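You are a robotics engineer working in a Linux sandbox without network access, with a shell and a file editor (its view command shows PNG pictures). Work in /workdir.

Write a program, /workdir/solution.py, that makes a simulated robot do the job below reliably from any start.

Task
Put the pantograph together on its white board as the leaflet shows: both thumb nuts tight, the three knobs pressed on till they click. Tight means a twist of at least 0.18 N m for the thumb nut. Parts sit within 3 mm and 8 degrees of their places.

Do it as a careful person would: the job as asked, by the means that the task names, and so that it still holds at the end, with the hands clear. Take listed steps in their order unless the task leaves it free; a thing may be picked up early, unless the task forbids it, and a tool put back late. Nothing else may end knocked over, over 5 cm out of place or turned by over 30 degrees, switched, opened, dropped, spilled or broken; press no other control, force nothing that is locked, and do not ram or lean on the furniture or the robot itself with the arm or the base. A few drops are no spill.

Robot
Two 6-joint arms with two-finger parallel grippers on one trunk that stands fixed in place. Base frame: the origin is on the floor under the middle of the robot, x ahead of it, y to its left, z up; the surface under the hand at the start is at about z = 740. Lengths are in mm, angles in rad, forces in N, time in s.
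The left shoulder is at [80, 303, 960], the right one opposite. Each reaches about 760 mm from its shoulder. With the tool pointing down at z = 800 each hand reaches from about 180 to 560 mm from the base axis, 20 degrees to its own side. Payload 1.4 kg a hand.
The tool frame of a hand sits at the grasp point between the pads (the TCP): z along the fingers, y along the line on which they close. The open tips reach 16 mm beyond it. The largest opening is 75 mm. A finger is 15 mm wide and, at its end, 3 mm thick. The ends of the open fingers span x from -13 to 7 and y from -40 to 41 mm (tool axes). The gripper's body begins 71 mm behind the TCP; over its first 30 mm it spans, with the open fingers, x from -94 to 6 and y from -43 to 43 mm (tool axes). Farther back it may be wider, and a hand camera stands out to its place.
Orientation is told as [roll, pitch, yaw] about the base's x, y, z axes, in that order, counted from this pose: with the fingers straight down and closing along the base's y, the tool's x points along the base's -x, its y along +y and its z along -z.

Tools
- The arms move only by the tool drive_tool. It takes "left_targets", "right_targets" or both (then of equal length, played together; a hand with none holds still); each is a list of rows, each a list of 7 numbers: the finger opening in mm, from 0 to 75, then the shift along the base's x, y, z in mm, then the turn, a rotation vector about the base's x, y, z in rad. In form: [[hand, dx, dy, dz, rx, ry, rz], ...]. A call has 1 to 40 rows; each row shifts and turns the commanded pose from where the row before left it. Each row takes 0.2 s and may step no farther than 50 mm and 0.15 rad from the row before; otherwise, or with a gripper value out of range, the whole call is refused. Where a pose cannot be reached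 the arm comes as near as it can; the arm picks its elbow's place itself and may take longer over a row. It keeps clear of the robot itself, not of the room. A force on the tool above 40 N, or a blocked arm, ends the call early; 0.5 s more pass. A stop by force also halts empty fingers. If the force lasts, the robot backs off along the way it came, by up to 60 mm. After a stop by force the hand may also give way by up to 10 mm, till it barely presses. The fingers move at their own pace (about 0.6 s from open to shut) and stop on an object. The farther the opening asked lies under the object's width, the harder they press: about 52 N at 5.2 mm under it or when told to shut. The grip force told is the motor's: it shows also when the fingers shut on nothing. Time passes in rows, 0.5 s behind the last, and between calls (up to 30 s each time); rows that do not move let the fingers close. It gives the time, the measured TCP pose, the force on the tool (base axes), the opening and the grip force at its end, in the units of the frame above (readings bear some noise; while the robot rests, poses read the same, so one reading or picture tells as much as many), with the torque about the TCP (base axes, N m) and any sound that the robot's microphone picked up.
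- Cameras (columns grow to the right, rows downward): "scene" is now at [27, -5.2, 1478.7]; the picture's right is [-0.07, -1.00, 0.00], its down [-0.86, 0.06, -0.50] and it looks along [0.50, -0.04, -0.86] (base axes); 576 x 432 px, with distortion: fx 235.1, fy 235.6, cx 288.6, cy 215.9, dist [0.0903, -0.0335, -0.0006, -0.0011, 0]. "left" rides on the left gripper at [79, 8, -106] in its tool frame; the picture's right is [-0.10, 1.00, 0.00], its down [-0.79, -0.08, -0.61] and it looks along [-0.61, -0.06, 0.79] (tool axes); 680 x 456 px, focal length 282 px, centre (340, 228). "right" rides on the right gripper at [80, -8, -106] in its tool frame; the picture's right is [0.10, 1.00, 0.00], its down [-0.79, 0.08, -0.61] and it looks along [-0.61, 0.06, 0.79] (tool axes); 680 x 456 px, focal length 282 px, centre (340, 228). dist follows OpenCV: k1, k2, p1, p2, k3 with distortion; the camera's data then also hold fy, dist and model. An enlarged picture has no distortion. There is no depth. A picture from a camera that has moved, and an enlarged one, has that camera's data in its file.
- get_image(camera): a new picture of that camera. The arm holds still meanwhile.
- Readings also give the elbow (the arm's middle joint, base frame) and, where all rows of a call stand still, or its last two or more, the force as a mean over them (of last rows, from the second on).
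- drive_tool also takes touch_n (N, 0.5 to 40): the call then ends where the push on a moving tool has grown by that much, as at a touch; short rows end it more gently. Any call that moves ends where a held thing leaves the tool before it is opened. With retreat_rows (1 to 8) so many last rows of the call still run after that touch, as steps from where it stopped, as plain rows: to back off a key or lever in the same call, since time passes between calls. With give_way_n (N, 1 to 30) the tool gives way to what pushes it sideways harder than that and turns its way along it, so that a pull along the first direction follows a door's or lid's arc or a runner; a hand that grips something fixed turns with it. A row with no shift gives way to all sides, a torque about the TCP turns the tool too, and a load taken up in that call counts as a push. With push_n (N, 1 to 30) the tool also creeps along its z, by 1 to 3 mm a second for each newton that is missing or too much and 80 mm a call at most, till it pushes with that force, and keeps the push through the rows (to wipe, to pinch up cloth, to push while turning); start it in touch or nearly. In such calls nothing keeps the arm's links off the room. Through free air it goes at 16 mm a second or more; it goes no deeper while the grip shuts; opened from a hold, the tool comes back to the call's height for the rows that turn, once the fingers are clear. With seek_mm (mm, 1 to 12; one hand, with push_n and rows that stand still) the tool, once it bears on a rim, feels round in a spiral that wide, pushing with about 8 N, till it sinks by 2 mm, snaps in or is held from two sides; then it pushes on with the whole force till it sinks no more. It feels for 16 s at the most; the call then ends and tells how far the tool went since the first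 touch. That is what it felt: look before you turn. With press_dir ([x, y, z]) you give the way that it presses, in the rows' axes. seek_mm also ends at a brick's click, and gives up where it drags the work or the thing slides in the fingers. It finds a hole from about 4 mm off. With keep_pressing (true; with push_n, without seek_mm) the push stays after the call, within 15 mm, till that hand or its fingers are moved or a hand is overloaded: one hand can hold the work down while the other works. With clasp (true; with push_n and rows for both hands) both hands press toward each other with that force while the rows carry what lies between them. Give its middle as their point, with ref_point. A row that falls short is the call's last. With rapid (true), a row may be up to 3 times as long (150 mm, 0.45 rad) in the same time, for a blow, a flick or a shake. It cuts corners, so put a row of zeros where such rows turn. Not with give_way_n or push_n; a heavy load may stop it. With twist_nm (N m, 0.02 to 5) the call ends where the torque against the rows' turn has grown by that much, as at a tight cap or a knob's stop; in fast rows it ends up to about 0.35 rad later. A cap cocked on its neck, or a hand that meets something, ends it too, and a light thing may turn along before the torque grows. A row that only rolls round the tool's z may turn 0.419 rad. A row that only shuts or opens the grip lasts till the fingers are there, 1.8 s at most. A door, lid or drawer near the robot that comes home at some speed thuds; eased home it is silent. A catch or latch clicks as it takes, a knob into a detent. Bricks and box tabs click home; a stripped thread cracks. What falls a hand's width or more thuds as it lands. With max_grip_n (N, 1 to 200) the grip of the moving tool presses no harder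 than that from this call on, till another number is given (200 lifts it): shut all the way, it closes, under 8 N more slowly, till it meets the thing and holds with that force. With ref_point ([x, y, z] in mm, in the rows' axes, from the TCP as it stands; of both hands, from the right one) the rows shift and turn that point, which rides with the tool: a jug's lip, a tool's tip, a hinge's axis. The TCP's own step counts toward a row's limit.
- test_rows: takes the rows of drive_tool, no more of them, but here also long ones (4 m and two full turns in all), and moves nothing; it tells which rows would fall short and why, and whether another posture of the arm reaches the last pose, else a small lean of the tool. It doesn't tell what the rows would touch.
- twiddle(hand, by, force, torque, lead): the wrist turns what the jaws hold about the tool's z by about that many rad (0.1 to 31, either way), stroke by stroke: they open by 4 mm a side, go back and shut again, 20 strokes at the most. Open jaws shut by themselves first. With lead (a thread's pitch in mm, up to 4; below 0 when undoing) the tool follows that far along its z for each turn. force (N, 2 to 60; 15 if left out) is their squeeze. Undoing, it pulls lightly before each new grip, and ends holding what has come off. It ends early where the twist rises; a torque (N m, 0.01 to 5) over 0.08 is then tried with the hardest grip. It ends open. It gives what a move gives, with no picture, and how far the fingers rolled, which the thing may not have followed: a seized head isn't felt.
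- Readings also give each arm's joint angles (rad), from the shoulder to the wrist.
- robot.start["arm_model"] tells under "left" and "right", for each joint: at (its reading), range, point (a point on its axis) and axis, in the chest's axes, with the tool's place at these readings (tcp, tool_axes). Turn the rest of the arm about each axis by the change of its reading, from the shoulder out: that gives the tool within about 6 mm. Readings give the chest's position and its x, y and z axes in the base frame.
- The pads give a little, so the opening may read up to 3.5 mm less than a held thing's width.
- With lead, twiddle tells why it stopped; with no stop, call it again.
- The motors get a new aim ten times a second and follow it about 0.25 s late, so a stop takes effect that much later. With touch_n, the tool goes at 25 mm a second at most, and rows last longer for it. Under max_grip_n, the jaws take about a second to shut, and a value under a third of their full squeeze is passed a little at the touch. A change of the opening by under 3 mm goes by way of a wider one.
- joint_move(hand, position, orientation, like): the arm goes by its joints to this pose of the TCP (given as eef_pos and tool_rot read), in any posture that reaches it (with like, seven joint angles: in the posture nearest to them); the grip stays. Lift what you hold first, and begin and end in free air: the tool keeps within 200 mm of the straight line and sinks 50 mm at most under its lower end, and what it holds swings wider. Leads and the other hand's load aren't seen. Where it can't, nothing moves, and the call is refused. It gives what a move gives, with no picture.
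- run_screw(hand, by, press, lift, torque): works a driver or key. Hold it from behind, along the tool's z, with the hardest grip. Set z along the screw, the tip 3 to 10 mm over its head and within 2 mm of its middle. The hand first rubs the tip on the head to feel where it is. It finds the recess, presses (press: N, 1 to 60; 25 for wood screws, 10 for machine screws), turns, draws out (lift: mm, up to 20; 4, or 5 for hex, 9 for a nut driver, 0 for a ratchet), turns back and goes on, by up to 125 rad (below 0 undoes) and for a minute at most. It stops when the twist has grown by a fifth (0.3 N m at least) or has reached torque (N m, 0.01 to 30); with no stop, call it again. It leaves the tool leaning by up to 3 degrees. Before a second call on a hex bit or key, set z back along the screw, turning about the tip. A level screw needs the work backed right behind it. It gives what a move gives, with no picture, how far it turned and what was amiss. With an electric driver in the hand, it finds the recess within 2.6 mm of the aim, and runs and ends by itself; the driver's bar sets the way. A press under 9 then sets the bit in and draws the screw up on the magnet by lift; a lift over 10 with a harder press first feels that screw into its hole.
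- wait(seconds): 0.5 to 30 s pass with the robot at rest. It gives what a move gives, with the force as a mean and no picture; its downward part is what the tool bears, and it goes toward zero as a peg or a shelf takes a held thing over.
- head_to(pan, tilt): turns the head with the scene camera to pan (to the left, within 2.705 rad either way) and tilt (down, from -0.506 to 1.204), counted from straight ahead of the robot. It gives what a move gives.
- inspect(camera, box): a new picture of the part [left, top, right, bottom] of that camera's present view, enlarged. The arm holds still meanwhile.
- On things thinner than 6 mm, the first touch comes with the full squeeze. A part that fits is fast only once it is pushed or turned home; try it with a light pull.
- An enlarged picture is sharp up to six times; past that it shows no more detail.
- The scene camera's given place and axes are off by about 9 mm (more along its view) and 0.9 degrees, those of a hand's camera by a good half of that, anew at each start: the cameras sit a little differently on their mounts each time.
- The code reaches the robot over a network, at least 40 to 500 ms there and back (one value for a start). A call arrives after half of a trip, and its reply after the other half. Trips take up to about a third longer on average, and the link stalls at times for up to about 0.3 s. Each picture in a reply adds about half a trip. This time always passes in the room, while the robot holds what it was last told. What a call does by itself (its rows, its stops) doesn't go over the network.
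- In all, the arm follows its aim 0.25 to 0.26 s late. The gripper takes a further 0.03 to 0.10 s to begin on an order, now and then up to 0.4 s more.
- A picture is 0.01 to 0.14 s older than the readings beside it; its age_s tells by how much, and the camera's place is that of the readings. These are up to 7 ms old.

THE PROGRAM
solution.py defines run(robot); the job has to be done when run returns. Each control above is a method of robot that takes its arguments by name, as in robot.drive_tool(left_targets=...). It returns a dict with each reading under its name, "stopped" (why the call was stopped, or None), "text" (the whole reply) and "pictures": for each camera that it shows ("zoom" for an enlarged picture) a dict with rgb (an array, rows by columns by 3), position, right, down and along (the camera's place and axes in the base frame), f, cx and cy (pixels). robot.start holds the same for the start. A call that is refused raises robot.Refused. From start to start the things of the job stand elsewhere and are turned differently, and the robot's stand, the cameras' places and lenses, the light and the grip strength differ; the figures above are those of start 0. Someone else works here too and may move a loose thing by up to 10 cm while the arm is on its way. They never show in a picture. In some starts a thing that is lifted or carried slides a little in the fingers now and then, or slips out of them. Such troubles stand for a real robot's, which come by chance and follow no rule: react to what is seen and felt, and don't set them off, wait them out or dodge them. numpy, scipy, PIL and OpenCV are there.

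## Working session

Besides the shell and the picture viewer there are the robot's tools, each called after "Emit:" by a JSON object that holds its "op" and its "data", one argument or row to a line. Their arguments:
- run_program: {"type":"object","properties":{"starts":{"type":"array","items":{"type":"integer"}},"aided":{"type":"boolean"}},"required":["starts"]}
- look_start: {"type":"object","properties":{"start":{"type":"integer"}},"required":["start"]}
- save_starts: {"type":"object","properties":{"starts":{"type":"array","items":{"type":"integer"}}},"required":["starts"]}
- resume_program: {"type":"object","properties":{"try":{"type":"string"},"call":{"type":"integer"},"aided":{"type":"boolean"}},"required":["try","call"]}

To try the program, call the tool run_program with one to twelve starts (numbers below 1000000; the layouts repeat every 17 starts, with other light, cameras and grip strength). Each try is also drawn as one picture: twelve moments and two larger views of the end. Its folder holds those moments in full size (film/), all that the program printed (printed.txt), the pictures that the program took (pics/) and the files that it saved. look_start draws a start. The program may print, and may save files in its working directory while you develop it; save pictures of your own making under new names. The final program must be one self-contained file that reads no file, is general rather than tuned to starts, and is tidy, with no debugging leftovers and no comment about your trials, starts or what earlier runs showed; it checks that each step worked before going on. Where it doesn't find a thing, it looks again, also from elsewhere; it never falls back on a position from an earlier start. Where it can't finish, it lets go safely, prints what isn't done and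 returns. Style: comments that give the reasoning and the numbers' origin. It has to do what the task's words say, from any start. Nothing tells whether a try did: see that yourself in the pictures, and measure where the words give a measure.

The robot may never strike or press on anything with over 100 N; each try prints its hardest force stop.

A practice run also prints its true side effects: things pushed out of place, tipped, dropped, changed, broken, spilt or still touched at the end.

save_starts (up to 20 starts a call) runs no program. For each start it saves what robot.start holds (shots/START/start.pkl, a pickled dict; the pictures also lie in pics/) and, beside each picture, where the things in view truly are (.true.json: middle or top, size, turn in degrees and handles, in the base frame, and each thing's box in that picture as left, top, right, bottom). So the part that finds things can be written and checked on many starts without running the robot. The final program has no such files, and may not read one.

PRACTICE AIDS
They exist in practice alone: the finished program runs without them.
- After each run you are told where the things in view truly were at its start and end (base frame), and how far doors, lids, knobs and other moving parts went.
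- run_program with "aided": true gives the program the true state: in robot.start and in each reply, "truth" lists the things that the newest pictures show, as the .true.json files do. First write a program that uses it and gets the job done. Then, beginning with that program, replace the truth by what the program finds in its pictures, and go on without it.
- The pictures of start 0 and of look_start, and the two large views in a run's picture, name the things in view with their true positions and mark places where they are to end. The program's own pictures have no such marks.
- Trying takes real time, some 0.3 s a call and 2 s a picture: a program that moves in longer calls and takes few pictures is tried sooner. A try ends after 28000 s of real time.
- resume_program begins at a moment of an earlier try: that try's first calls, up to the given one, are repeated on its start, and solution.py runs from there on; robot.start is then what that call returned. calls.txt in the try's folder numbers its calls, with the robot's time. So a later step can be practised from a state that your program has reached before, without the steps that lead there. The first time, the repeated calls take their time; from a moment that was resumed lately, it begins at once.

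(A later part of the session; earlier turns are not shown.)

Emit:
{"op": "run_program", "data": {
  "starts": [20,21,30,32,17,24,25,31,28,27],
  "aided": true
}}

```text
start 20: the program ran to its end; ended at 3709 s after 1892 calls; force stops 0; side effects: none; picture: runs/019_start20/film.png
truly, at the start (base frame, mm): threaded foot middle [513.0, -259.0, 765.0], turned -37.0 degrees; threaded foot middle [380.0, -435.0, 765.0], turned 84.0 degrees; pivot foot middle [385.0, -292.0, 765.0], turned -107.0 degrees; pivot foot middle [269.0, -304.0, 765.0], turned 35.0 degrees; long bar middle [333.0, 272.0, 756.0], turned -11.0 degrees; short bar middle [343.0, 323.0, 756.0], turned -11.0 degrees; long bar middle [353.0, 375.0, 756.0], turned -11.0 degrees; short bar middle [363.0, 426.0, 756.0], turned -11.0 degrees; lead holder middle [295.0, -377.0, 782.0], turned -90.0 degrees; thumb nut middle [318.0, -272.0, 748.0], turned -93.0 degrees; thumb nut middle [626.0, -231.0, 748.0], turned 67.0 degrees; pivot knob middle [374.0, -343.0, 749.0], turned -69.0 degrees; pivot knob middle [241.0, -362.0, 749.0], turned -71.0 degrees; anchor knob middle [449.0, -375.0, 749.0], turned -17.0 degrees; bar rest middle [348.0, 349.0, 746.0], turned -101.0 degrees; holder block middle [295.0, -377.0, 762.0], turned -90.0 degrees
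truly, at the end (base frame, mm): threaded foot middle [353.0, -87.0, 779.0], turned 178.0 degrees; pivot foot middle [259.0, -9.0, 779.0], turned 180.0 degrees; long bar middle [354.0, 68.0, 779.0], turned -39.0 degrees; short bar middle [306.0, -49.0, 778.0], turned -40.0 degrees; long bar middle [353.0, -88.0, 787.0], turned -140.0 degrees; short bar middle [306.0, 29.0, 787.0], turned 39.0 degrees; lead holder middle [295.0, -377.0, 782.0], turned -90.0 degrees; ring weight middle [477.0, -469.0, 745.0], turned -62.0 degrees; thumb nut middle [353.0, 68.0, 800.0], turned -127.0 degrees; thumb nut middle [353.0, -87.0, 800.0], turned 164.0 degrees; pivot knob middle [427.0, -25.0, 801.0], turned -76.0 degrees; pivot knob middle [241.0, -362.0, 749.0], turned -71.0 degrees; anchor knob middle [259.0, 145.0, 792.0], turned 47.0 degrees; brass collar middle [267.0, 670.0, 744.0], turned 63.0 degrees; holder block middle [295.0, -377.0, 762.0], turned -90.0 degrees; top handle middle [377.0, 660.0, 773.0], turned 90.0 degrees
Trouble: test drop.
Trouble: the fingers closed to 20.6 mm on the threaded foot.
Trouble: the fingers closed to 20.8 mm on the threaded foot.
Trouble: test drop.
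Trouble: test drop.
Trouble: the pivot knob is not where it was.
Trouble: the fingers stopped 6 mm too high at the pivot knob.
Trouble: the fingers stopped 4 mm too high at the pivot knob.
Trouble: the pivot knob stays 11 mm above its place.
Trouble: the pivot knob stays 9 mm above its place.
Trouble: the pivot knob is not seen in its place.
Not done: pivot knob (far); pivot knob (near); lead holder (lead); ring weight (lead).

start 21: the program ran to its end; ended at 3425 s after 1803 calls; force stops 0; side effects: none; picture: runs/019_start21/film.png
truly, at the start (base frame, mm): threaded foot middle [272.0, -313.0, 765.0], turned -37.0 degrees; threaded foot middle [407.0, -263.0, 765.0], turned 84.0 degrees; pivot foot middle [378.0, -344.0, 765.0], turned 143.0 degrees; pivot foot middle [544.0, -304.0, 765.0], turned -143.0 degrees; long bar middle [482.0, 261.0, 756.0], turned -2.0 degrees; short bar middle [484.0, 313.0, 756.0], turned -2.0 degrees; long bar middle [486.0, 365.0, 756.0], turned -2.0 degrees; short bar middle [488.0, 417.0, 756.0], turned -2.0 degrees; lead holder middle [429.0, -439.0, 782.0], turned -110.0 degrees; thumb nut middle [647.0, -278.0, 748.0], turned 121.0 degrees; thumb nut middle [316.0, -369.0, 748.0], turned 105.0 degrees; pivot knob middle [548.0, -362.0, 749.0], turned 133.0 degrees; pivot knob middle [354.0, -483.0, 749.0], turned 169.0 degrees; anchor knob middle [351.0, -274.0, 749.0], turned -174.0 degrees; bar rest middle [485.0, 339.0, 746.0], turned -92.0 degrees; holder block middle [429.0, -439.0, 762.0], turned -110.0 degrees
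truly, at the end (base frame, mm): threaded foot middle [403.0, 68.0, 779.0], turned 87.0 degrees; pivot foot middle [309.0, -10.0, 779.0], turned -180.0 degrees; pivot foot middle [497.0, -10.0, 779.0], turned -90.0 degrees; long bar middle [403.0, 67.0, 779.0], turned -39.0 degrees; short bar middle [356.0, -49.0, 778.0], turned -39.0 degrees; long bar middle [403.0, -87.0, 787.0], turned 39.0 degrees; short bar middle [356.0, 29.0, 788.0], turned 39.0 degrees; lead holder middle [310.0, -165.0, 789.0], turned -60.0 degrees; ring weight middle [310.0, -165.0, 817.0], turned -69.0 degrees; thumb nut middle [403.0, 68.0, 800.0], turned 90.0 degrees; thumb nut middle [403.0, -88.0, 800.0], turned 152.0 degrees; pivot knob middle [497.0, -10.0, 801.0], turned 172.0 degrees; pivot knob middle [309.0, -10.0, 801.0], turned -102.0 degrees; anchor knob middle [309.0, 145.0, 792.0], turned -151.0 degrees; brass collar middle [317.0, 670.0, 744.0], turned 63.0 degrees; holder block middle [429.0, -439.0, 762.0], turned -110.0 degrees
Trouble: test drop.
Trouble: test drop.
Trouble: the thumb nut has slipped out of the fingers.
Trouble: no hand can get at the thumb nut.
Trouble: no hand can get at the thumb nut.
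Trouble: test drop.
Trouble: the anchor knob stays 11 mm above its place.
Trouble: the anchor knob stays 12 mm above its place.
Trouble: the anchor knob has slipped out of the fingers.
The pantograph is put together.

start 30: the program ran to its end; ended at 622 s after 230 calls; force stops 0; side effects: none; picture: runs/019_start30/film.png
truly, at the start (base frame, mm): threaded foot middle [345.0, -332.0, 765.0], turned -10.0 degrees; threaded foot middle [569.0, -324.0, 765.0], turned 62.0 degrees; pivot foot middle [306.0, -233.0, 765.0], turned -138.0 degrees; pivot foot middle [260.0, -240.0, 765.0], turned 80.0 degrees; long bar middle [396.0, 332.0, 756.0], turned 5.0 degrees; short bar middle [391.0, 384.0, 756.0], turned 5.0 degrees; long bar middle [387.0, 436.0, 756.0], turned 5.0 degrees; short bar middle [382.0, 487.0, 756.0], turned 5.0 degrees; lead holder middle [441.0, -281.0, 782.0], turned -62.0 degrees; ring weight middle [498.0, -423.0, 745.0], turned -100.0 degrees; thumb nut middle [645.0, -318.0, 748.0], turned 155.0 degrees; thumb nut middle [255.0, -409.0, 748.0], turned -132.0 degrees; pivot knob middle [512.0, -260.0, 749.0], turned -130.0 degrees; pivot knob middle [386.0, -240.0, 749.0], turned 1.0 degrees; anchor knob middle [254.0, -309.0, 749.0], turned -165.0 degrees; bar rest middle [389.0, 410.0, 746.0], turned -85.0 degrees
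truly, at the end (base frame, mm): threaded foot middle [345.0, -332.0, 765.0], turned -10.0 degrees; threaded foot middle [569.0, -324.0, 765.0], turned 62.0 degrees; pivot foot middle [330.0, -116.0, 765.0], turned -89.0 degrees; pivot foot middle [260.0, -240.0, 765.0], turned 80.0 degrees; long bar middle [396.0, 332.0, 756.0], turned 5.0 degrees; short bar middle [391.0, 384.0, 756.0], turned 5.0 degrees; long bar middle [387.0, 436.0, 756.0], turned 5.0 degrees; short bar middle [382.0, 487.0, 756.0], turned 5.0 degrees; lead holder middle [441.0, -281.0, 782.0], turned -62.0 degrees; ring weight middle [498.0, -423.0, 745.0], turned -100.0 degrees; thumb nut middle [645.0, -318.0, 748.0], turned 155.0 degrees; thumb nut middle [255.0, -409.0, 748.0], turned -132.0 degrees; pivot knob middle [512.0, -260.0, 749.0], turned -130.0 degrees; pivot knob middle [386.0, -240.0, 749.0], turned 1.0 degrees; anchor knob middle [254.0, -309.0, 749.0], turned -165.0 degrees; brass collar middle [317.0, 720.0, 744.0], turned 63.0 degrees
Trouble: test drop.
Trouble: the right arm came too near the robot's body.
Trouble: the right arm came too near the robot's body.
Trouble: the right arm came too near the robot's body.
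Trouble: the right arm came too near the robot's body.
Trouble: the right arm came too near the robot's body.
Trouble: the right arm came too near the robot's body.
Not done: pivot foot (far); pivot foot (near); threaded foot (left); threaded foot (right); long bar (anchor, left, far); short bar (near, right); short bar (near, left); long bar (lead, right, far); thumb nut (left); thumb nut (right); anchor knob (anchor); pivot knob (far); pivot knob (near); lead holder (lead); ring weight (lead).

start 32: the program ran to its end; ended at 571 s after 222 calls; force stops 0; side effects: none; picture: runs/019_start32/film.png
truly, at the start (base frame, mm): threaded foot middle [548.0, -305.0, 765.0], turned 171.0 degrees; threaded foot middle [309.0, -301.0, 765.0], turned -138.0 degrees; pivot foot middle [468.0, -340.0, 765.0], turned -135.0 degrees; pivot foot middle [286.0, -425.0, 765.0], turned -78.0 degrees; long bar middle [503.0, 306.0, 756.0], turned -13.0 degrees; short bar middle [515.0, 357.0, 756.0], turned -13.0 degrees; long bar middle [527.0, 407.0, 756.0], turned -13.0 degrees; short bar middle [539.0, 458.0, 756.0], turned -13.0 degrees; lead holder middle [459.0, -268.0, 782.0], turned -75.0 degrees; ring weight middle [251.0, -217.0, 745.0], turned 75.0 degrees; thumb nut middle [450.0, -434.0, 748.0], turned 40.0 degrees; thumb nut middle [276.0, -353.0, 748.0], turned -2.0 degrees; pivot knob middle [367.0, -301.0, 749.0], turned 162.0 degrees; pivot knob middle [379.0, -194.0, 749.0], turned 32.0 degrees; anchor knob middle [561.0, -222.0, 749.0], turned 89.0 degrees; bar rest middle [521.0, 382.0, 746.0], turned -103.0 degrees
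truly, at the end (base frame, mm): threaded foot middle [557.0, -317.0, 765.0], turned 167.0 degrees; threaded foot middle [309.0, -301.0, 765.0], turned -138.0 degrees; pivot foot middle [605.0, -303.0, 751.0], turned 165.0 degrees; pivot foot middle [286.0, -425.0, 765.0], turned -78.0 degrees; long bar middle [503.0, 306.0, 756.0], turned -13.0 degrees; short bar middle [515.0, 357.0, 756.0], turned -13.0 degrees; long bar middle [527.0, 407.0, 756.0], turned -13.0 degrees; short bar middle [539.0, 458.0, 756.0], turned -13.0 degrees; lead holder middle [459.0, -268.0, 782.0], turned -75.0 degrees; ring weight middle [251.0, -217.0, 745.0], turned 75.0 degrees; thumb nut middle [450.0, -434.0, 748.0], turned 40.0 degrees; thumb nut middle [276.0, -353.0, 748.0], turned -2.0 degrees; pivot knob middle [367.0, -301.0, 749.0], turned 162.0 degrees; pivot knob middle [379.0, -194.0, 749.0], turned 32.0 degrees; anchor knob middle [561.0, -222.0, 749.0], turned 89.0 degrees; brass collar middle [317.0, 720.0, 744.0], turned 63.0 degrees
Trouble: test drop.
Trouble: no hand can get at the pivot foot.
Trouble: no hand can get at the pivot foot.
Trouble: no hand can get at the pivot foot.
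Trouble: no hand can get at the pivot foot.
Trouble: no hand can get at the pivot foot.
Trouble: no hand can get at the pivot foot.
Not done: pivot foot (far); pivot foot (near); threaded foot (left); threaded foot (right); long bar (anchor, left, far); short bar (near, right); short bar (near, left); long bar (lead, right, far); thumb nut (left); thumb nut (right); anchor knob (anchor); pivot knob (far); pivot knob (near); lead holder (lead); ring weight (lead).

start 17: the program ran to its end; ended at 3171 s after 1446 calls; force stops 0; side effects: none; picture: runs/019_start17/film.png
truly, at the start (base frame, mm): threaded foot middle [333.0, -417.0, 765.0], turned -76.0 degrees; threaded foot middle [484.0, -352.0, 765.0], turned 39.0 degrees; pivot foot middle [342.0, -471.0, 765.0], turned 64.0 degrees; pivot foot middle [449.0, -406.0, 765.0], turned 64.0 degrees; long bar middle [509.0, 238.0, 756.0], turned 10.0 degrees; short bar middle [500.0, 289.0, 756.0], turned 10.0 degrees; long bar middle [492.0, 340.0, 756.0], turned 10.0 degrees; short bar middle [483.0, 392.0, 756.0], turned 10.0 degrees; lead holder middle [574.0, -387.0, 782.0], turned -99.0 degrees; ring weight middle [302.0, -356.0, 745.0], turned 57.0 degrees; thumb nut middle [681.0, -420.0, 748.0], turned 154.0 degrees; thumb nut middle [410.0, -461.0, 748.0], turned 54.0 degrees; pivot knob middle [292.0, -287.0, 749.0], turned -11.0 degrees; pivot knob middle [401.0, -357.0, 749.0], turned 10.0 degrees; anchor knob middle [393.0, -406.0, 749.0], turned -72.0 degrees; bar rest middle [496.0, 315.0, 746.0], turned -80.0 degrees
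truly, at the end (base frame, mm): threaded foot middle [453.0, -137.0, 779.0], turned -2.0 degrees; threaded foot middle [453.0, 18.0, 779.0], turned 87.0 degrees; pivot foot middle [359.0, -60.0, 779.0], turned -180.0 degrees; pivot foot middle [547.0, -60.0, 779.0], turned 90.0 degrees; long bar middle [453.0, 17.0, 779.0], turned -39.0 degrees; short bar middle [406.0, -99.0, 778.0], turned -39.0 degrees; long bar middle [453.0, -138.0, 787.0], turned -140.0 degrees; short bar middle [406.0, -21.0, 787.0], turned 39.0 degrees; lead holder middle [292.0, -273.0, 748.0], turned -123.0 degrees; ring weight middle [302.0, -356.0, 745.0], turned 57.0 degrees; thumb nut middle [453.0, -137.0, 800.0], turned -145.0 degrees; thumb nut middle [453.0, 18.0, 800.0], turned 94.0 degrees; pivot knob middle [359.0, -60.0, 801.0], turned -42.0 degrees; pivot knob middle [547.0, -60.0, 801.0], turned 46.0 degrees; anchor knob middle [359.0, 95.0, 792.0], turned -8.0 degrees; brass collar middle [367.0, 620.0, 744.0], turned 63.0 degrees
Trouble: test drop.
Trouble: test drop.
Trouble: test drop.
Trouble: the right arm came too near the robot's body.
Trouble: the right arm came too near the robot's body.
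Trouble: no hand can get at the lead holder.
Trouble: the lead holder is not where it was.
Trouble: no hand can get at the lead holder.
Trouble: the lead holder is not where it was.
Not done: lead holder (lead); ring weight (lead).

start 24: the program ran to its end; ended at 2193 s after 1293 calls; force stops 0; side effects: none; picture: runs/019_start24/film.png
truly, at the start (base frame, mm): threaded foot middle [528.0, -73.0, 765.0], turned 18.0 degrees; threaded foot middle [229.0, -279.0, 765.0], turned 154.0 degrees; pivot foot middle [500.0, -257.0, 765.0], turned -134.0 degrees; pivot foot middle [343.0, -326.0, 765.0], turned 73.0 degrees; long bar middle [350.0, 411.0, 756.0], turned -11.0 degrees; short bar middle [359.0, 462.0, 756.0], turned -11.0 degrees; long bar middle [369.0, 513.0, 756.0], turned -11.0 degrees; short bar middle [378.0, 564.0, 756.0], turned -11.0 degrees; lead holder middle [422.0, -268.0, 782.0], turned -104.0 degrees; ring weight middle [343.0, -91.0, 745.0], turned -156.0 degrees; thumb nut middle [528.0, -23.0, 748.0], turned -130.0 degrees; thumb nut middle [236.0, -114.0, 748.0], turned -145.0 degrees; pivot knob middle [331.0, -172.0, 749.0], turned 42.0 degrees; pivot knob middle [577.0, -44.0, 749.0], turned 34.0 degrees; anchor knob middle [420.0, -162.0, 749.0], turned -112.0 degrees; pantograph board middle [347.0, 140.0, 767.0], turned -90.0 degrees
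truly, at the end (base frame, mm): threaded foot middle [353.0, 218.0, 779.0], turned -3.0 degrees; threaded foot middle [353.0, 63.0, 779.0], turned 178.0 degrees; pivot foot middle [447.0, 140.0, 779.0], turned -90.0 degrees; long bar middle [353.0, 217.0, 779.0], turned -39.0 degrees; short bar middle [306.0, 101.0, 778.0], turned -39.0 degrees; long bar middle [353.0, 63.0, 787.0], turned 40.0 degrees; short bar middle [305.0, 179.0, 787.0], turned 39.0 degrees; lead holder middle [256.0, -84.0, 748.0], turned -52.0 degrees; ring weight middle [343.0, -91.0, 745.0], turned -156.0 degrees; thumb nut middle [353.0, 218.0, 800.0], turned -149.0 degrees; thumb nut middle [353.0, 63.0, 800.0], turned -129.0 degrees; pivot knob middle [259.0, 140.0, 801.0], turned 68.0 degrees; pivot knob middle [447.0, 140.0, 801.0], turned 49.0 degrees; anchor knob middle [259.0, 295.0, 792.0], turned 23.0 degrees; bar rest middle [364.0, 488.0, 746.0], turned -101.0 degrees; holder block middle [421.0, -268.0, 762.0], turned -104.0 degrees
Trouble: test drop.
Trouble: test drop.
Trouble: test drop.
Trouble: no hand can get at the lead holder.
Trouble: no hand can get at the lead holder.
Trouble: no hand can get at the lead holder.
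Trouble: the lead holder is not where it was.
Trouble: no hand can get at the lead holder.
Trouble: no hand can get at the lead holder.
Not done: lead holder (lead); ring weight (lead).

start 25: the program ran to its end; ended at 729 s after 405 calls; force stops 0; side effects: none; picture: runs/019_start25/film.png
truly, at the start (base frame, mm): threaded foot middle [292.0, -314.0, 765.0], turned -78.0 degrees; threaded foot middle [249.0, -352.0, 765.0], turned -24.0 degrees; pivot foot middle [550.0, -390.0, 765.0], turned 179.0 degrees; pivot foot middle [347.0, -321.0, 765.0], turned 17.0 degrees; long bar middle [348.0, 235.0, 756.0], turned 3.0 degrees; short bar middle [346.0, 287.0, 756.0], turned 3.0 degrees; long bar middle [343.0, 339.0, 756.0], turned 3.0 degrees; short bar middle [341.0, 391.0, 756.0], turned 3.0 degrees; lead holder middle [469.0, -349.0, 782.0], turned -60.0 degrees; ring weight middle [212.0, -541.0, 745.0], turned -21.0 degrees; thumb nut middle [281.0, -457.0, 748.0], turned 6.0 degrees; thumb nut middle [606.0, -320.0, 748.0], turned 24.0 degrees; pivot knob middle [429.0, -427.0, 749.0], turned 141.0 degrees; pivot knob middle [580.0, -474.0, 749.0], turned -58.0 degrees; anchor knob middle [391.0, -522.0, 749.0], turned -89.0 degrees; bar rest middle [345.0, 313.0, 746.0], turned -87.0 degrees
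truly, at the end (base frame, mm): threaded foot middle [353.0, 18.0, 779.0], turned -90.0 degrees; threaded foot middle [306.0, -138.0, 765.0], turned 77.0 degrees; pivot foot middle [259.0, -60.0, 779.0], turned -90.0 degrees; pivot foot middle [447.0, -60.0, 779.0], turned 90.0 degrees; long bar middle [348.0, 235.0, 756.0], turned 3.0 degrees; short bar middle [346.0, 287.0, 756.0], turned 3.0 degrees; long bar middle [343.0, 339.0, 756.0], turned 3.0 degrees; short bar middle [341.0, 391.0, 756.0], turned 3.0 degrees; lead holder middle [469.0, -349.0, 782.0], turned -60.0 degrees; ring weight middle [212.0, -541.0, 745.0], turned -21.0 degrees; thumb nut middle [281.0, -457.0, 748.0], turned 6.0 degrees; thumb nut middle [606.0, -320.0, 748.0], turned 24.0 degrees; pivot knob middle [429.0, -427.0, 749.0], turned 141.0 degrees; pivot knob middle [580.0, -474.0, 749.0], turned -58.0 degrees; anchor knob middle [391.0, -522.0, 749.0], turned -89.0 degrees; brass collar middle [267.0, 620.0, 744.0], turned 63.0 degrees
Trouble: test drop.
Trouble: the right arm came too near the robot's body.
Trouble: the right arm came too near the robot's body.
Trouble: the right arm came too near the robot's body.
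Trouble: the right arm came too near the robot's body.
Trouble: the right arm came too near the robot's body.
Trouble: the right arm came too near the robot's body.
Not done: threaded foot (right); long bar (anchor, left, far); short bar (near, right); short bar (near, left); long bar (lead, right, far); thumb nut (left); thumb nut (right); anchor knob (anchor); pivot knob (far); pivot knob (near); lead holder (lead); ring weight (lead).

start 31: the program ran to its end; ended at 1918 s after 1095 calls; force stops 0; side effects: none; picture: runs/019_start31/film.png
truly, at the start (base frame, mm): threaded foot middle [364.0, -477.0, 765.0], turned 25.0 degrees; threaded foot middle [253.0, -502.0, 765.0], turned 130.0 degrees; pivot foot middle [246.0, -316.0, 765.0], turned 107.0 degrees; pivot foot middle [197.0, -448.0, 765.0], turned -5.0 degrees; long bar middle [381.0, 243.0, 756.0], turned 11.0 degrees; short bar middle [371.0, 294.0, 756.0], turned 11.0 degrees; long bar middle [362.0, 345.0, 756.0], turned 11.0 degrees; short bar middle [352.0, 396.0, 756.0], turned 11.0 degrees; lead holder middle [436.0, -419.0, 782.0], turned -84.0 degrees; ring weight middle [553.0, -284.0, 745.0], turned 82.0 degrees; thumb nut middle [199.0, -378.0, 748.0], turned 65.0 degrees; thumb nut middle [508.0, -459.0, 748.0], turned -53.0 degrees; pivot knob middle [511.0, -159.0, 749.0], turned -172.0 degrees; pivot knob middle [313.0, -320.0, 749.0], turned -21.0 degrees; anchor knob middle [476.0, -327.0, 749.0], turned 106.0 degrees; bar rest middle [366.0, 319.0, 746.0], turned -79.0 degrees
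truly, at the end (base frame, mm): threaded foot middle [353.0, 18.0, 779.0], turned 87.0 degrees; threaded foot middle [353.0, -138.0, 779.0], turned -92.0 degrees; pivot foot middle [447.0, -60.0, 779.0], turned 90.0 degrees; long bar middle [353.0, 18.0, 779.0], turned -39.0 degrees; short bar middle [306.0, -99.0, 778.0], turned 141.0 degrees; long bar middle [354.0, -137.0, 787.0], turned 40.0 degrees; short bar middle [306.0, -21.0, 788.0], turned 39.0 degrees; lead holder middle [260.0, -215.0, 789.0], turned -21.0 degrees; ring weight middle [261.0, -215.0, 817.0], turned 132.0 degrees; thumb nut middle [353.0, 18.0, 800.0], turned 85.0 degrees; thumb nut middle [353.0, -138.0, 800.0], turned -40.0 degrees; pivot knob middle [447.0, -60.0, 801.0], turned -152.0 degrees; pivot knob middle [258.0, -60.0, 801.0], turned 83.0 degrees; anchor knob middle [259.0, 95.0, 792.0], turned 163.0 degrees; brass collar middle [267.0, 620.0, 744.0], turned 63.0 degrees; top handle middle [377.0, 610.0, 773.0], turned 90.0 degrees
Trouble: test drop.
Trouble: test drop.
Trouble: the long bar has slipped out of the fingers.
Trouble: test drop.
The pantograph is put together.

start 28: the program ran to its end; ended at 2126 s after 1271 calls; force stops 0; side effects: none; picture: runs/019_start28/film.png
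truly, at the start (base frame, mm): threaded foot middle [529.0, -334.0, 765.0], turned 88.0 degrees; threaded foot middle [188.0, -237.0, 765.0], turned -99.0 degrees; pivot foot middle [279.0, -290.0, 765.0], turned 109.0 degrees; pivot foot middle [283.0, -353.0, 765.0], turned -109.0 degrees; long bar middle [375.0, 385.0, 756.0], turned 14.0 degrees; short bar middle [362.0, 436.0, 756.0], turned 14.0 degrees; long bar middle [350.0, 487.0, 756.0], turned 14.0 degrees; short bar middle [338.0, 537.0, 756.0], turned 14.0 degrees; lead holder middle [403.0, -230.0, 782.0], turned -114.0 degrees; ring weight middle [523.0, -113.0, 745.0], turned -136.0 degrees; thumb nut middle [345.0, -156.0, 748.0], turned -37.0 degrees; thumb nut middle [473.0, -316.0, 748.0], turned 85.0 degrees; pivot knob middle [405.0, -168.0, 749.0], turned 179.0 degrees; pivot knob middle [534.0, -263.0, 749.0], turned -45.0 degrees; anchor knob middle [420.0, -300.0, 749.0], turned 85.0 degrees; holder block middle [403.0, -230.0, 762.0], turned -114.0 degrees
truly, at the end (base frame, mm): threaded foot middle [353.0, 13.0, 779.0], turned 178.0 degrees; pivot foot middle [447.0, 90.0, 779.0], turned -180.0 degrees; long bar middle [353.0, 167.0, 779.0], turned -40.0 degrees; short bar middle [306.0, 51.0, 778.0], turned -39.0 degrees; long bar middle [353.0, 13.0, 787.0], turned 40.0 degrees; short bar middle [305.0, 129.0, 788.0], turned 39.0 degrees; lead holder middle [260.0, -64.0, 789.0], turned -80.0 degrees; ring weight middle [260.0, -64.0, 817.0], turned -122.0 degrees; thumb nut middle [353.0, 168.0, 800.0], turned -36.0 degrees; thumb nut middle [353.0, 12.0, 800.0], turned 97.0 degrees; pivot knob middle [447.0, 90.0, 801.0], turned -178.0 degrees; pivot knob middle [259.0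, 90.0, 801.0], turned -11.0 degrees; anchor knob middle [259.0, 245.0, 792.0], turned 142.0 degrees; bar rest middle [356.0, 461.0, 746.0], turned -76.0 degrees; brass collar middle [267.0, 770.0, 744.0], turned 63.0 degrees; top handle middle [377.0, 760.0, 773.0], turned 90.0 degrees
Trouble: test drop.
Trouble: test drop.
Trouble: the anchor knob is not where it was.
Trouble: the fingers stopped 5 mm too high at the anchor knob.
Trouble: the fingers closed to 0.0 mm on the anchor knob.
Trouble: the fingers stopped 5 mm too high at the anchor knob.
Trouble: test drop.
Trouble: the fingers stopped 7 mm too high at the pivot knob.
The pantograph is put together.

start 27: the program ran to its end; ended at 2607 s after 1420 calls; force stops 0; side effects: none; picture: runs/019_start27/film.png
truly, at the start (base frame, mm): threaded foot middle [431.0, -217.0, 765.0], turned -162.0 degrees; threaded foot middle [403.0, -339.0, 765.0], turned -21.0 degrees; pivot foot middle [570.0, -330.0, 765.0], turned 51.0 degrees; pivot foot middle [465.0, -277.0, 765.0], turned -81.0 degrees; long bar middle [484.0, 333.0, 756.0], turned -3.0 degrees; short bar middle [487.0, 385.0, 756.0], turned -3.0 degrees; long bar middle [489.0, 437.0, 756.0], turned -3.0 degrees; short bar middle [492.0, 489.0, 756.0], turned -3.0 degrees; lead holder middle [527.0, -387.0, 782.0], turned -85.0 degrees; ring weight middle [716.0, -314.0, 745.0], turned -47.0 degrees; thumb nut middle [563.0, -221.0, 748.0], turned 87.0 degrees; thumb nut middle [352.0, -366.0, 748.0], turned 145.0 degrees; pivot knob middle [644.0, -145.0, 749.0], turned -12.0 degrees; pivot knob middle [702.0, -366.0, 749.0], turned -175.0 degrees; anchor knob middle [504.0, -207.0, 749.0], turned -27.0 degrees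; pantograph board middle [447.0, 40.0, 767.0], turned -90.0 degrees
truly, at the end (base frame, mm): threaded foot middle [453.0, 117.0, 779.0], turned -92.0 degrees; threaded foot middle [453.0, -37.0, 779.0], turned -2.0 degrees; pivot foot middle [359.0, 40.0, 779.0], turned 90.0 degrees; long bar middle [453.0, 117.0, 779.0], turned -39.0 degrees; short bar middle [406.0, 1.0, 778.0], turned -40.0 degrees; long bar middle [453.0, -38.0, 787.0], turned -141.0 degrees; short bar middle [406.0, 79.0, 787.0], turned 39.0 degrees; lead holder middle [535.0, -188.0, 748.0], turned 133.0 degrees; ring weight middle [716.0, -314.0, 745.0], turned -47.0 degrees; thumb nut middle [453.0, 117.0, 800.0], turned 7.0 degrees; thumb nut middle [453.0, -37.0, 800.0], turned 160.0 degrees; pivot knob middle [547.0, 40.0, 801.0], turned -5.0 degrees; pivot knob middle [359.0, 40.0, 801.0], turned -109.0 degrees; anchor knob middle [359.0, 195.0, 792.0], turned 29.0 degrees; brass collar middle [367.0, 720.0, 744.0], turned 63.0 degrees; bar rest middle [488.0, 411.0, 746.0], turned -93.0 degrees
Trouble: test drop.
Trouble: test drop.
Trouble: the thumb nut is not where it was.
Trouble: test drop.
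Trouble: no loose lead holder is to be seen.
Trouble: no loose lead holder is to be seen.
Trouble: no loose lead holder is to be seen.
Trouble: no loose lead holder is to be seen.
Trouble: no hand can get at the lead holder.
Trouble: no loose lead holder is to be seen.
Not done: lead holder (lead); ring weight (lead).
```

```bash
cd /workdir/dev; for s in 30 25 17; do grep -B4 -m1 'SHORT' ../runs/019_start$s/log.txt | grep 'PLAN\|SHORT\|sight' | sed 's/  */ /g' | cut -c1-330; done; grep -h SHORT ../runs/019_start*/log.txt | sed 's/.*SHORT//; s/[0-9.]\+/N/g' | sort | uniq -c | cut -c1-200; grep -m2 examine ../runs/019_start32/log.txt
```

```text
[98 248s] PLAN pivot foot (far) right [ -52.9 -155.6 11.3] [-105. -160. 0.] 16.0 (2.8, -0.62, 0) [ 1. -0.6] [2.8 0.6] [1.4 0.4]
[101 264s] sight pivot foot 0.94 316 [ 1.5 -0.6 -0.2] -0.01
[102 267s] SHORT row 4 (row 4: the arm would meet the robot's body; short by 5.0 mm and 0.0 rad)
[229 377s] PLAN threaded foot (right) right [-25.9 -81.9 11. ] [ 105. -160. 0.] 16.0 (2.9, 0.94, 0) [-0.6 0.9] [ 2.7 -1.8] [2.6 0.2]
[240 401s] sight threaded foot 0.85 418 [0. 1.9 1.5] -0.0
[241 402s] SHORT row 2 (row 2: the arm would meet the robot's body; short by 5.0 mm and 0.0 rad)
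[1128 2236s] PLAN lead holder (lead) right [-154.3 -209.3 -6.3] [ -88. -155.6 0. ] 16.0 (5.0, 0.86, 0) [-0.6 0.9] [ 2.9 -1.8] [ 2.8 -0.5]
[1139 2263s] sight lead holder 0.65 263 [-2. -4.2 -0.4] -0.08
[1140 2266s] SHORT row 3 (row 3: the arm would meet the robot's body; short by 8.0 mm and 0.0 rad)
     14   row N (row N: the arm would meet the robot's body; short by N mm and N rad)
[101 235s] examine pivot foot 0.8 368 [ 195.9 -341.    -6.2] 1.74
[124 296s] examine pivot foot 0.79 360 [ 195.8 -340.8   -5.4] 1.72
```

```bash
cd /workdir/dev; ls; wc -l p*_*.py ck.py harness.py; cat mk.sh; ls ../runs | tail -20
```

```text
a.py
b0.py
b1.py
b2.py
body.py
cal.py
cams6.pkl
ck.py
e1.py
e10.py
e2.py
e3.py
e4.py
e5.py
e6.py
e7.py
e8.py
e9.py
ed.py
fix5.pkl
fix5b.pkl
g0.py
g1.py
g2.py
g3.py
harness.py
lg
lib0.py
ls.py
mk.sh
p1_geom.py
p2_solid.py
p3_parts.py
p4_vision.py
p5_arm.py
p6_hand.py
p7_scene.py
p8_plan.py
p9_job.py
pa_job.py
pl.py
rp.py
s1.py
sv.py
t.py
t1.py
t2.py
u.py
v17
v18
  107 p1_geom.py
   80 p2_solid.py
  111 p3_parts.py
  231 p4_vision.py
  321 p5_arm.py
  141 p6_hand.py
  186 p7_scene.py
  139 p8_plan.py
  307 p9_job.py
  218 pa_job.py
   38 ck.py
   48 harness.py
 1927 total
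#!/bin/bash
# usage: mk.sh ["python lines"]
cd /workdir/dev; (cat p[1-9a-f]_*.py ck.py; echo "$1"; cat harness.py) > ../solution.py; python3 -c "import ast;ast.parse(open('../solution.py').read())"; date
017_start12
017_start14
017_start16
017_start5
017_start6
017_start7
017_start8
017_start9
018_start2
018_start9
019_start17
019_start20
019_start21
019_start24
019_start25
019_start27
019_start28
019_start30
019_start31
019_start32
```

```bash
cd /workdir/dev; cat p1_geom.py p2_solid.py p3_parts.py
```

```text
"""Put the pantograph together on its white board, in the order of the leaflet.

The arms are soft and their readings are degrees off, while the parts fit to a millimetre. So all
is done by sight: the outlines of known shapes (board, fingers, parts) are fitted to the pictures.
The board serves as the target on which each arm is calibrated, and as the frame of all places:
origin in the middle of its top, x away from the robot, y to the left, z up. Lengths are in mm.
"""
import copy
from collections import Counter
from contextlib import suppress
from itertools import islice
from operator import attrgetter, itemgetter

import cv2
import numpy as np
from scipy.spatial import ConvexHull
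from scipy.spatial.transform import Rotation

cv2.setNumThreads(1)
inv = np.linalg.inv
norm = np.linalg.norm


class Trouble(Exception):
    """A step did not work; the message says what was seen or felt."""


# ---------------------------------------------------------------------------------------------
# Poses (4 x 4 matrices)
# ---------------------------------------------------------------------------------------------

DOWN = np.diag([-1.0, 1.0, -1.0])       # the tool's axes with the fingers straight down


def rot(vector):
    return cv2.Rodrigues(np.asarray(vector, float))[0]


def rotvec(R):
    return Rotation.from_matrix(R).as_rotvec()


def from_axes(*axes):
    """The rotation nearest to three rounded axes."""
    return Rotation.from_matrix(np.transpose(axes)).as_matrix()


def pose(p=(0, 0, 0), R=None):
    T = np.eye(4)
    T[:3, 3] = p
    if R is not None:
        T[:3, :3] = R
    return T


def upright(p, yaw=0.0):
    return pose(p, rot([0, 0, yaw]))


def apply(T, points):
    return np.asarray(points, float) @ T[:3, :3].T + T[:3, 3]


def moved(T, twist):
    """T shifted by twist[:3] and turned about its own origin by twist[3:], in the world's axes."""
    return pose(T[:3, 3] + twist[:3], rot(twist[3:]) @ T[:3, :3])


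def gap(T, goal):
    """The twist that takes T to goal."""
    return np.r_[goal[:3, 3] - T[:3, 3], rotvec(goal[:3, :3] @ T[:3, :3].T)]


def raised(T, height):
    return pose([0, 0, height]) @ T


def yaw_of(T):
    return np.arctan2(T[1, 0], T[0, 0])


def tilt_of(T):
    return np.arccos(np.clip(T[2, 2], -1, 1))


def wrap(angle, period=2 * np.pi):
    return (angle + period / 2) % period - period / 2


def dot(a, b):
    return (a * b).sum(-1)


def turn(axis, angle, v):
    """The vectors v turned about a unit axis (Rodrigues)."""
    c, s = np.cos(angle)[..., None], np.sin(angle)[..., None]
    return v * c + np.cross(axis, v) * s + axis * dot(axis, v)[..., None] * (1 - c)


def angle_about(axis, a, b):
    return np.arctan2(dot(axis, np.cross(a, b)), dot(a, b) - dot(axis, a) * dot(axis, b))


def unit(v):
    return v / (norm(v, axis=-1, keepdims=True) + 1e-12)


# ---------------------------------------------------------------------------------------------
# Shapes
# ---------------------------------------------------------------------------------------------

# How a material differs from all that may lie behind it, as weights on the step of log R, G, B
# across its outline. A step of logarithms is blind to exposure and colour cast. Steel mirrors its
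# surroundings, so any step counts for it.
STEP = {
    "white": (0.5, 0, 0.5), "wood": (0.3, 0, -1), "dark": (-0.3, -0.4, -0.3), "hole": (-0.6, -0.4, 0),
    "red": (1, -1, 0), "blue": (-1, 0, 1), "orange": (1, -0.5, -0.5), "brass": (0.4, 0.6, -1), "any": (0, 0, 0),
}


class Solid:
    """A convex piece of a body. Without a colour it only hides other things."""

    def __init__(self, points, colour=None, spacing=1.2):
        self.points = np.asarray(points, float)
        self.colour, self.spacing = colour, spacing
        self.centre = self.points.mean(0)
        self.radius = norm(self.points - self.centre, axis=1).max()
        hull = ConvexHull(self.points)
        self.hides = hull.volume > 0.02 * hull.area         # a mere marking hides nothing
        self.faces = hull.equations
        self.planes = np.unique(self.faces.round(3), axis=0)
        face, corner = np.nonzero(hull.neighbors > np.arange(len(self.faces))[:, None])
        self.between = np.c_[face, hull.neighbors[face, corner]]
        self.ends = [self.points[hull.simplices[face, (corner + k) % 3]] for k in (1, 2)]

    def outline(self, eye):
        """Points of the outline seen from eye, and the outward normals of the cone of sight."""
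        facing = (self.faces[:, :3] @ eye + self.faces[:, 3] > 0)[self.between]
        rim = facing[:, 0] != facing[:, 1]
        a, b = self.ends[0][rim], self.ends[1][rim]
        if not len(a):
            return a, a
        across = unit(np.cross(self.centre - eye, [0.31, 0.53, 0.79]))
        middle = (a + b) / 2 - self.centre
        order = np.argsort(np.arctan2(middle @ across, middle @ unit(np.cross(across, self.centre - eye))))
        a, b = a[order], b[order]
        length = norm(b - a, axis=1)
        end = np.cumsum(length)
        s = np.arange(self.spacing / 2, end[-1], self.spacing)
        i = np.searchsorted(end, s)
        points = b[i] + (a[i] - b[i]) * ((end[i] - s) / length[i])[:, None]
        normals = unit(np.cross(points - eye, b[i] - a[i]))
        return points, normals * np.sign(((points - self.centre) * normals).sum(1))[:, None]

    def covers(self, points, eye):
        """Which of the points lie in or behind this solid."""
        ray = eye - points
        along = np.clip(((self.centre - points) * ray).sum(1) / (ray * ray).sum(1), 0, 1)
        near = norm(points + along[:, None] * ray - self.centre, axis=1) < self.radius
        if near.any():
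            height = points[near] @ self.planes[:, :3].T + self.planes[:, 3]
            rise = ray[near] @ self.planes[:, :3].T + 1e-9
            t = -height / rise
            near[near] = np.where(rise < 0, t, 0).max(1) < np.where(rise > 0, t, 1).min(1)
        return near


def lathe(profile, colour, spacing=1.2, at=(0, 0)):
    """A turned solid from its (radius, height) pairs."""
    a = np.linspace(0, 2 * np.pi, 36, endpoint=False)
    ring = np.c_[np.cos(a), np.sin(a)] * 1.0025             # the polygon's mean radius is then 1
    return Solid(np.vstack([np.c_[ring * r + at, np.full(36, z)] for r, z in profile]), colour, spacing)


def disc(radius, z, colour, spacing=1.2, at=(0, 0)):
    """A round marking on top of a solid: its upper rim, or the mouth of a hole."""
    return lathe([(radius, z), (radius, z + 0.02)], colour, spacing, at)


def box(half_x, half_y, z0, z1, colour, spacing=1.2, at=(0, 0), bevel=0.0):
    half = np.array([half_x, half_y, (z1 - z0) / 2])
    signs = np.array([(x, y, z) for x in (-1, 1) for y in (-1, 1) for z in (-1, 1)])
    points = np.vstack([signs * (half - bevel * (1 - axis)) for axis in np.eye(3)])
    return Solid(np.unique(points, axis=0) + [*at, (z0 + z1) / 2], colour, spacing)


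# The sizes of the kit and of the gripper are measured ones (outlines fitted to close pictures).
TABLE = -14.0                           # the board is 14 thick
TABLE_HEIGHT = 740.0                    # the same in the base frame, as the task tells it
RAILS = TABLE + 12                      # the top of the rest on which the bars lie
STEP_X, STEP_Y = 94.43, 77.82           # from one joint of the pantograph to the next
HOLE_PITCH = np.hypot(STEP_X, STEP_Y)
JOINT = {name: np.array([-88.05 + i * STEP_X, j * STEP_Y]) for name, i, j in [
    ("anchor", 0, 2), ("near", 0, 0), ("lead", 0, -2), ("left", 1, 1), ("right", 1, -1), ("far", 2, 0)]}
POCKETS = ("far", "left", "right", "near")
FOOT_TOP, BAR_THICK = 20.0, 9.0
LOWER_TOP, UPPER_TOP = FOOT_TOP + BAR_THICK, FOOT_TOP + 2 * BAR_THICK


def pin(z0, z1, tip, at=(0, 0)):
    """A steel pin, 8 thick, that tapers to the radius tip."""
    return [lathe([(4, z0), (4, z1 - 2.8), (2.6 + 0.35 * tip, z1 - 1.4), (tip, z1)], "any", at=at),
            disc(tip, z1, "any", at=at)]


def foot(colour, height, tip):
    return [box(11, 11, 0, FOOT_TOP, colour, 0.8, bevel=0.9)] + pin(FOOT_TOP, height, tip)


def knob(radius, colour):
    return [lathe([(radius, 0), (radius, 15.7), (0.85 * radius, 17.4), (0.5 * radius, 17.9), (0.1, 18)], colour, 0.6)]


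def bar(holes):
    return ([box(holes[-1] + 13.8, 10, 0, BAR_THICK, "orange", 2.0, bevel=0.2)]
            + [disc(4.6, BAR_THICK, "hole", 0.8, (x, 0)) for x in holes])


BOARD = ([box(135, 195, -0.02, 0, "white", 4)]
         + [box(16.6, 16.6, 0, 5.6, "wood", 2, JOINT[name]) for name in POCKETS]
         + [lathe([(15.8, 0), (15.8, 5.2)], "dark", 2, JOINT["anchor"]),
            lathe([(10.8, 5.2), (10.8, FOOT_TOP)], "dark", 2, JOINT["anchor"])]
         + pin(FOOT_TOP, 40, 2.4, JOINT["anchor"]))

SHAPE = {
    "pivot foot": foot("red", 49, 2.4),
    "threaded foot": foot("blue", 50, 3.0),
    "long bar": bar([-HOLE_PITCH, 0, HOLE_PITCH]),
    "short bar": bar([-HOLE_PITCH / 2, HOLE_PITCH / 2]),
    "thumb nut": [lathe([(12.9, 4.2), (13.45, 5), (13.45, 15.2), (12.55, 16)], "brass"),
                  disc(12.55, 16, "any", 0.8), disc(4.33, 16, "hole", 0.6)],
    "pivot knob": knob(10, "red"),
    "anchor knob": knob(13.5, "dark"),
    "lead holder": [lathe([(1, 0), (4, 8), (4, 38)], "any"), lathe([(8, 38), (8, 58)], "any"),
                    disc(8, 58, "any", 0.8)] + pin(58, 71, 2.4),
    "ring weight": [lathe([(13, 0), (13, 10)], "any"), disc(13, 10, "any", 0.8), disc(4.5, 10, "any", 0.6)],
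    "holder block": [box(20, 20, 0, 44, "orange", 2.0, bevel=0.3)],
    # An A3 sheet that leans back by 30 degrees, as a flight of steps; its origin is on its lower edge.
    "leaflet": [box(5, 212, 0, 5 + 1.73 * (x + 5), None, at=(x, 0)) for x in range(0, 160, 10)],
}
SHEET = [Solid([(x + dx, y, z) for x, z in [(0, 3), (152, 263)] for y in (-212, 212) for dx in (0, 1)], "white", 8)]
ROUND = 36              # a thing looks the same in so many turns about its axis; this stands for any


class Thing:
    """A thing with its pose T. spotted is the line of sight to one that has fallen or moved, till it is seen from near."""

    def __init__(self, kind, T, spotted=None):
        self.kind, self.T, self.solids, self.spotted = kind, T, SHAPE[kind], spotted
        self.points = np.vstack([solid.points for solid in self.solids])
        self.turns = 2 if "bar" in kind else 4 if "foot" in kind or "block" in kind else ROUND
        bulk = self.solids[0].points if "foot" in kind else self.points
        self.middle = (bulk.min(0) + bulk.max(0)) / 2
        self.size = norm(self.points - self.middle, axis=1).max()

    @property
    def centre(self):
        return apply(self.T, self.middle)

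    def resting(self, T, z):
        """T, raised or lowered till the thing touches the height z."""
        return raised(T, z - apply(T, self.points)[:, 2].min())


def ground_at(p):
    return 0.0 if (abs(p[:2]) < (135, 195)).all() else TABLE


def finger(side, y=0.0):
    """One finger in the tool's frame: a blade with a straight front edge that thickens toward its root."""
    sections = []
    for z, front, thick in [(16, 4.3, 1.7), (15.5, 5.5, 2.1), (14, 6.1, 2.2), (6, 6.2, 3.6), (-2, 6.3, 4.9),
                            (-10, 6.4, 6.5), (-18, 6.5, 8.6), (-28, 6.6, 12.5), (-40, 7, 18), (-63, 7, 30)]:
        inner, back = 0.037 * (16 - z) - 0.1, -6 - 0.87 * (16 - z)
        sections.append([(x, side * (y + t), z) for x in (front, back) for t in (inner, thick)])
    return [Solid(np.vstack(sections[a:b + 1]), "dark" if b < 8 else None, 0.8)
            for a, b in [(0, 3), (3, 4), (4, 5), (5, 6), (6, 7), (7, 8), (8, 9)]]


FINGERS = {side: finger(side) for side in (-1, 1)}
PALM = [box(52, 56, -120, -59, None, at=(-43, 0))]
CAMERA_CASE = Solid([(x, y, z) for x, z in [(91, -97), (106, -117), (82, -135), (67, -115)] for y in (-25, 25)])
HULL = np.vstack([PALM[0].points, CAMERA_CASE.points,
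                  [(x, y, z) for x, z in [(6, 16), (-6, 16), (-96, -48)] for y in (-25, 25)]])
# The robot stops its gripper 11 mm short of the plate that bears the arms, and of their pedestals.
# These are the plate (base frame) and the corners of the gripper that count, as test_rows tells them.
PLATE = [box(158.5, 430, 796, 854, None)]
SKIN = np.vstack([np.linspace(a, b, 8) * (1, side, 1) for side in (-1, 1) for a, b in [
    ((-98, 57, -52), (3, 58, -56)), ((3, 58, -56), (2, 40, -5)), ((2, 40, -5), (2, 38, 13)),
    ((3, 12, -72), (55, 12, -77)), ((55, 12, -77), (97, 17, -123))]])


def gripper(T, width):
    """The gripper as bodies that hide things."""
    return [(PALM, T)] + [(FINGERS[side], T @ pose([0, side * width / 2, 0])) for side in (-1, 1)]
```

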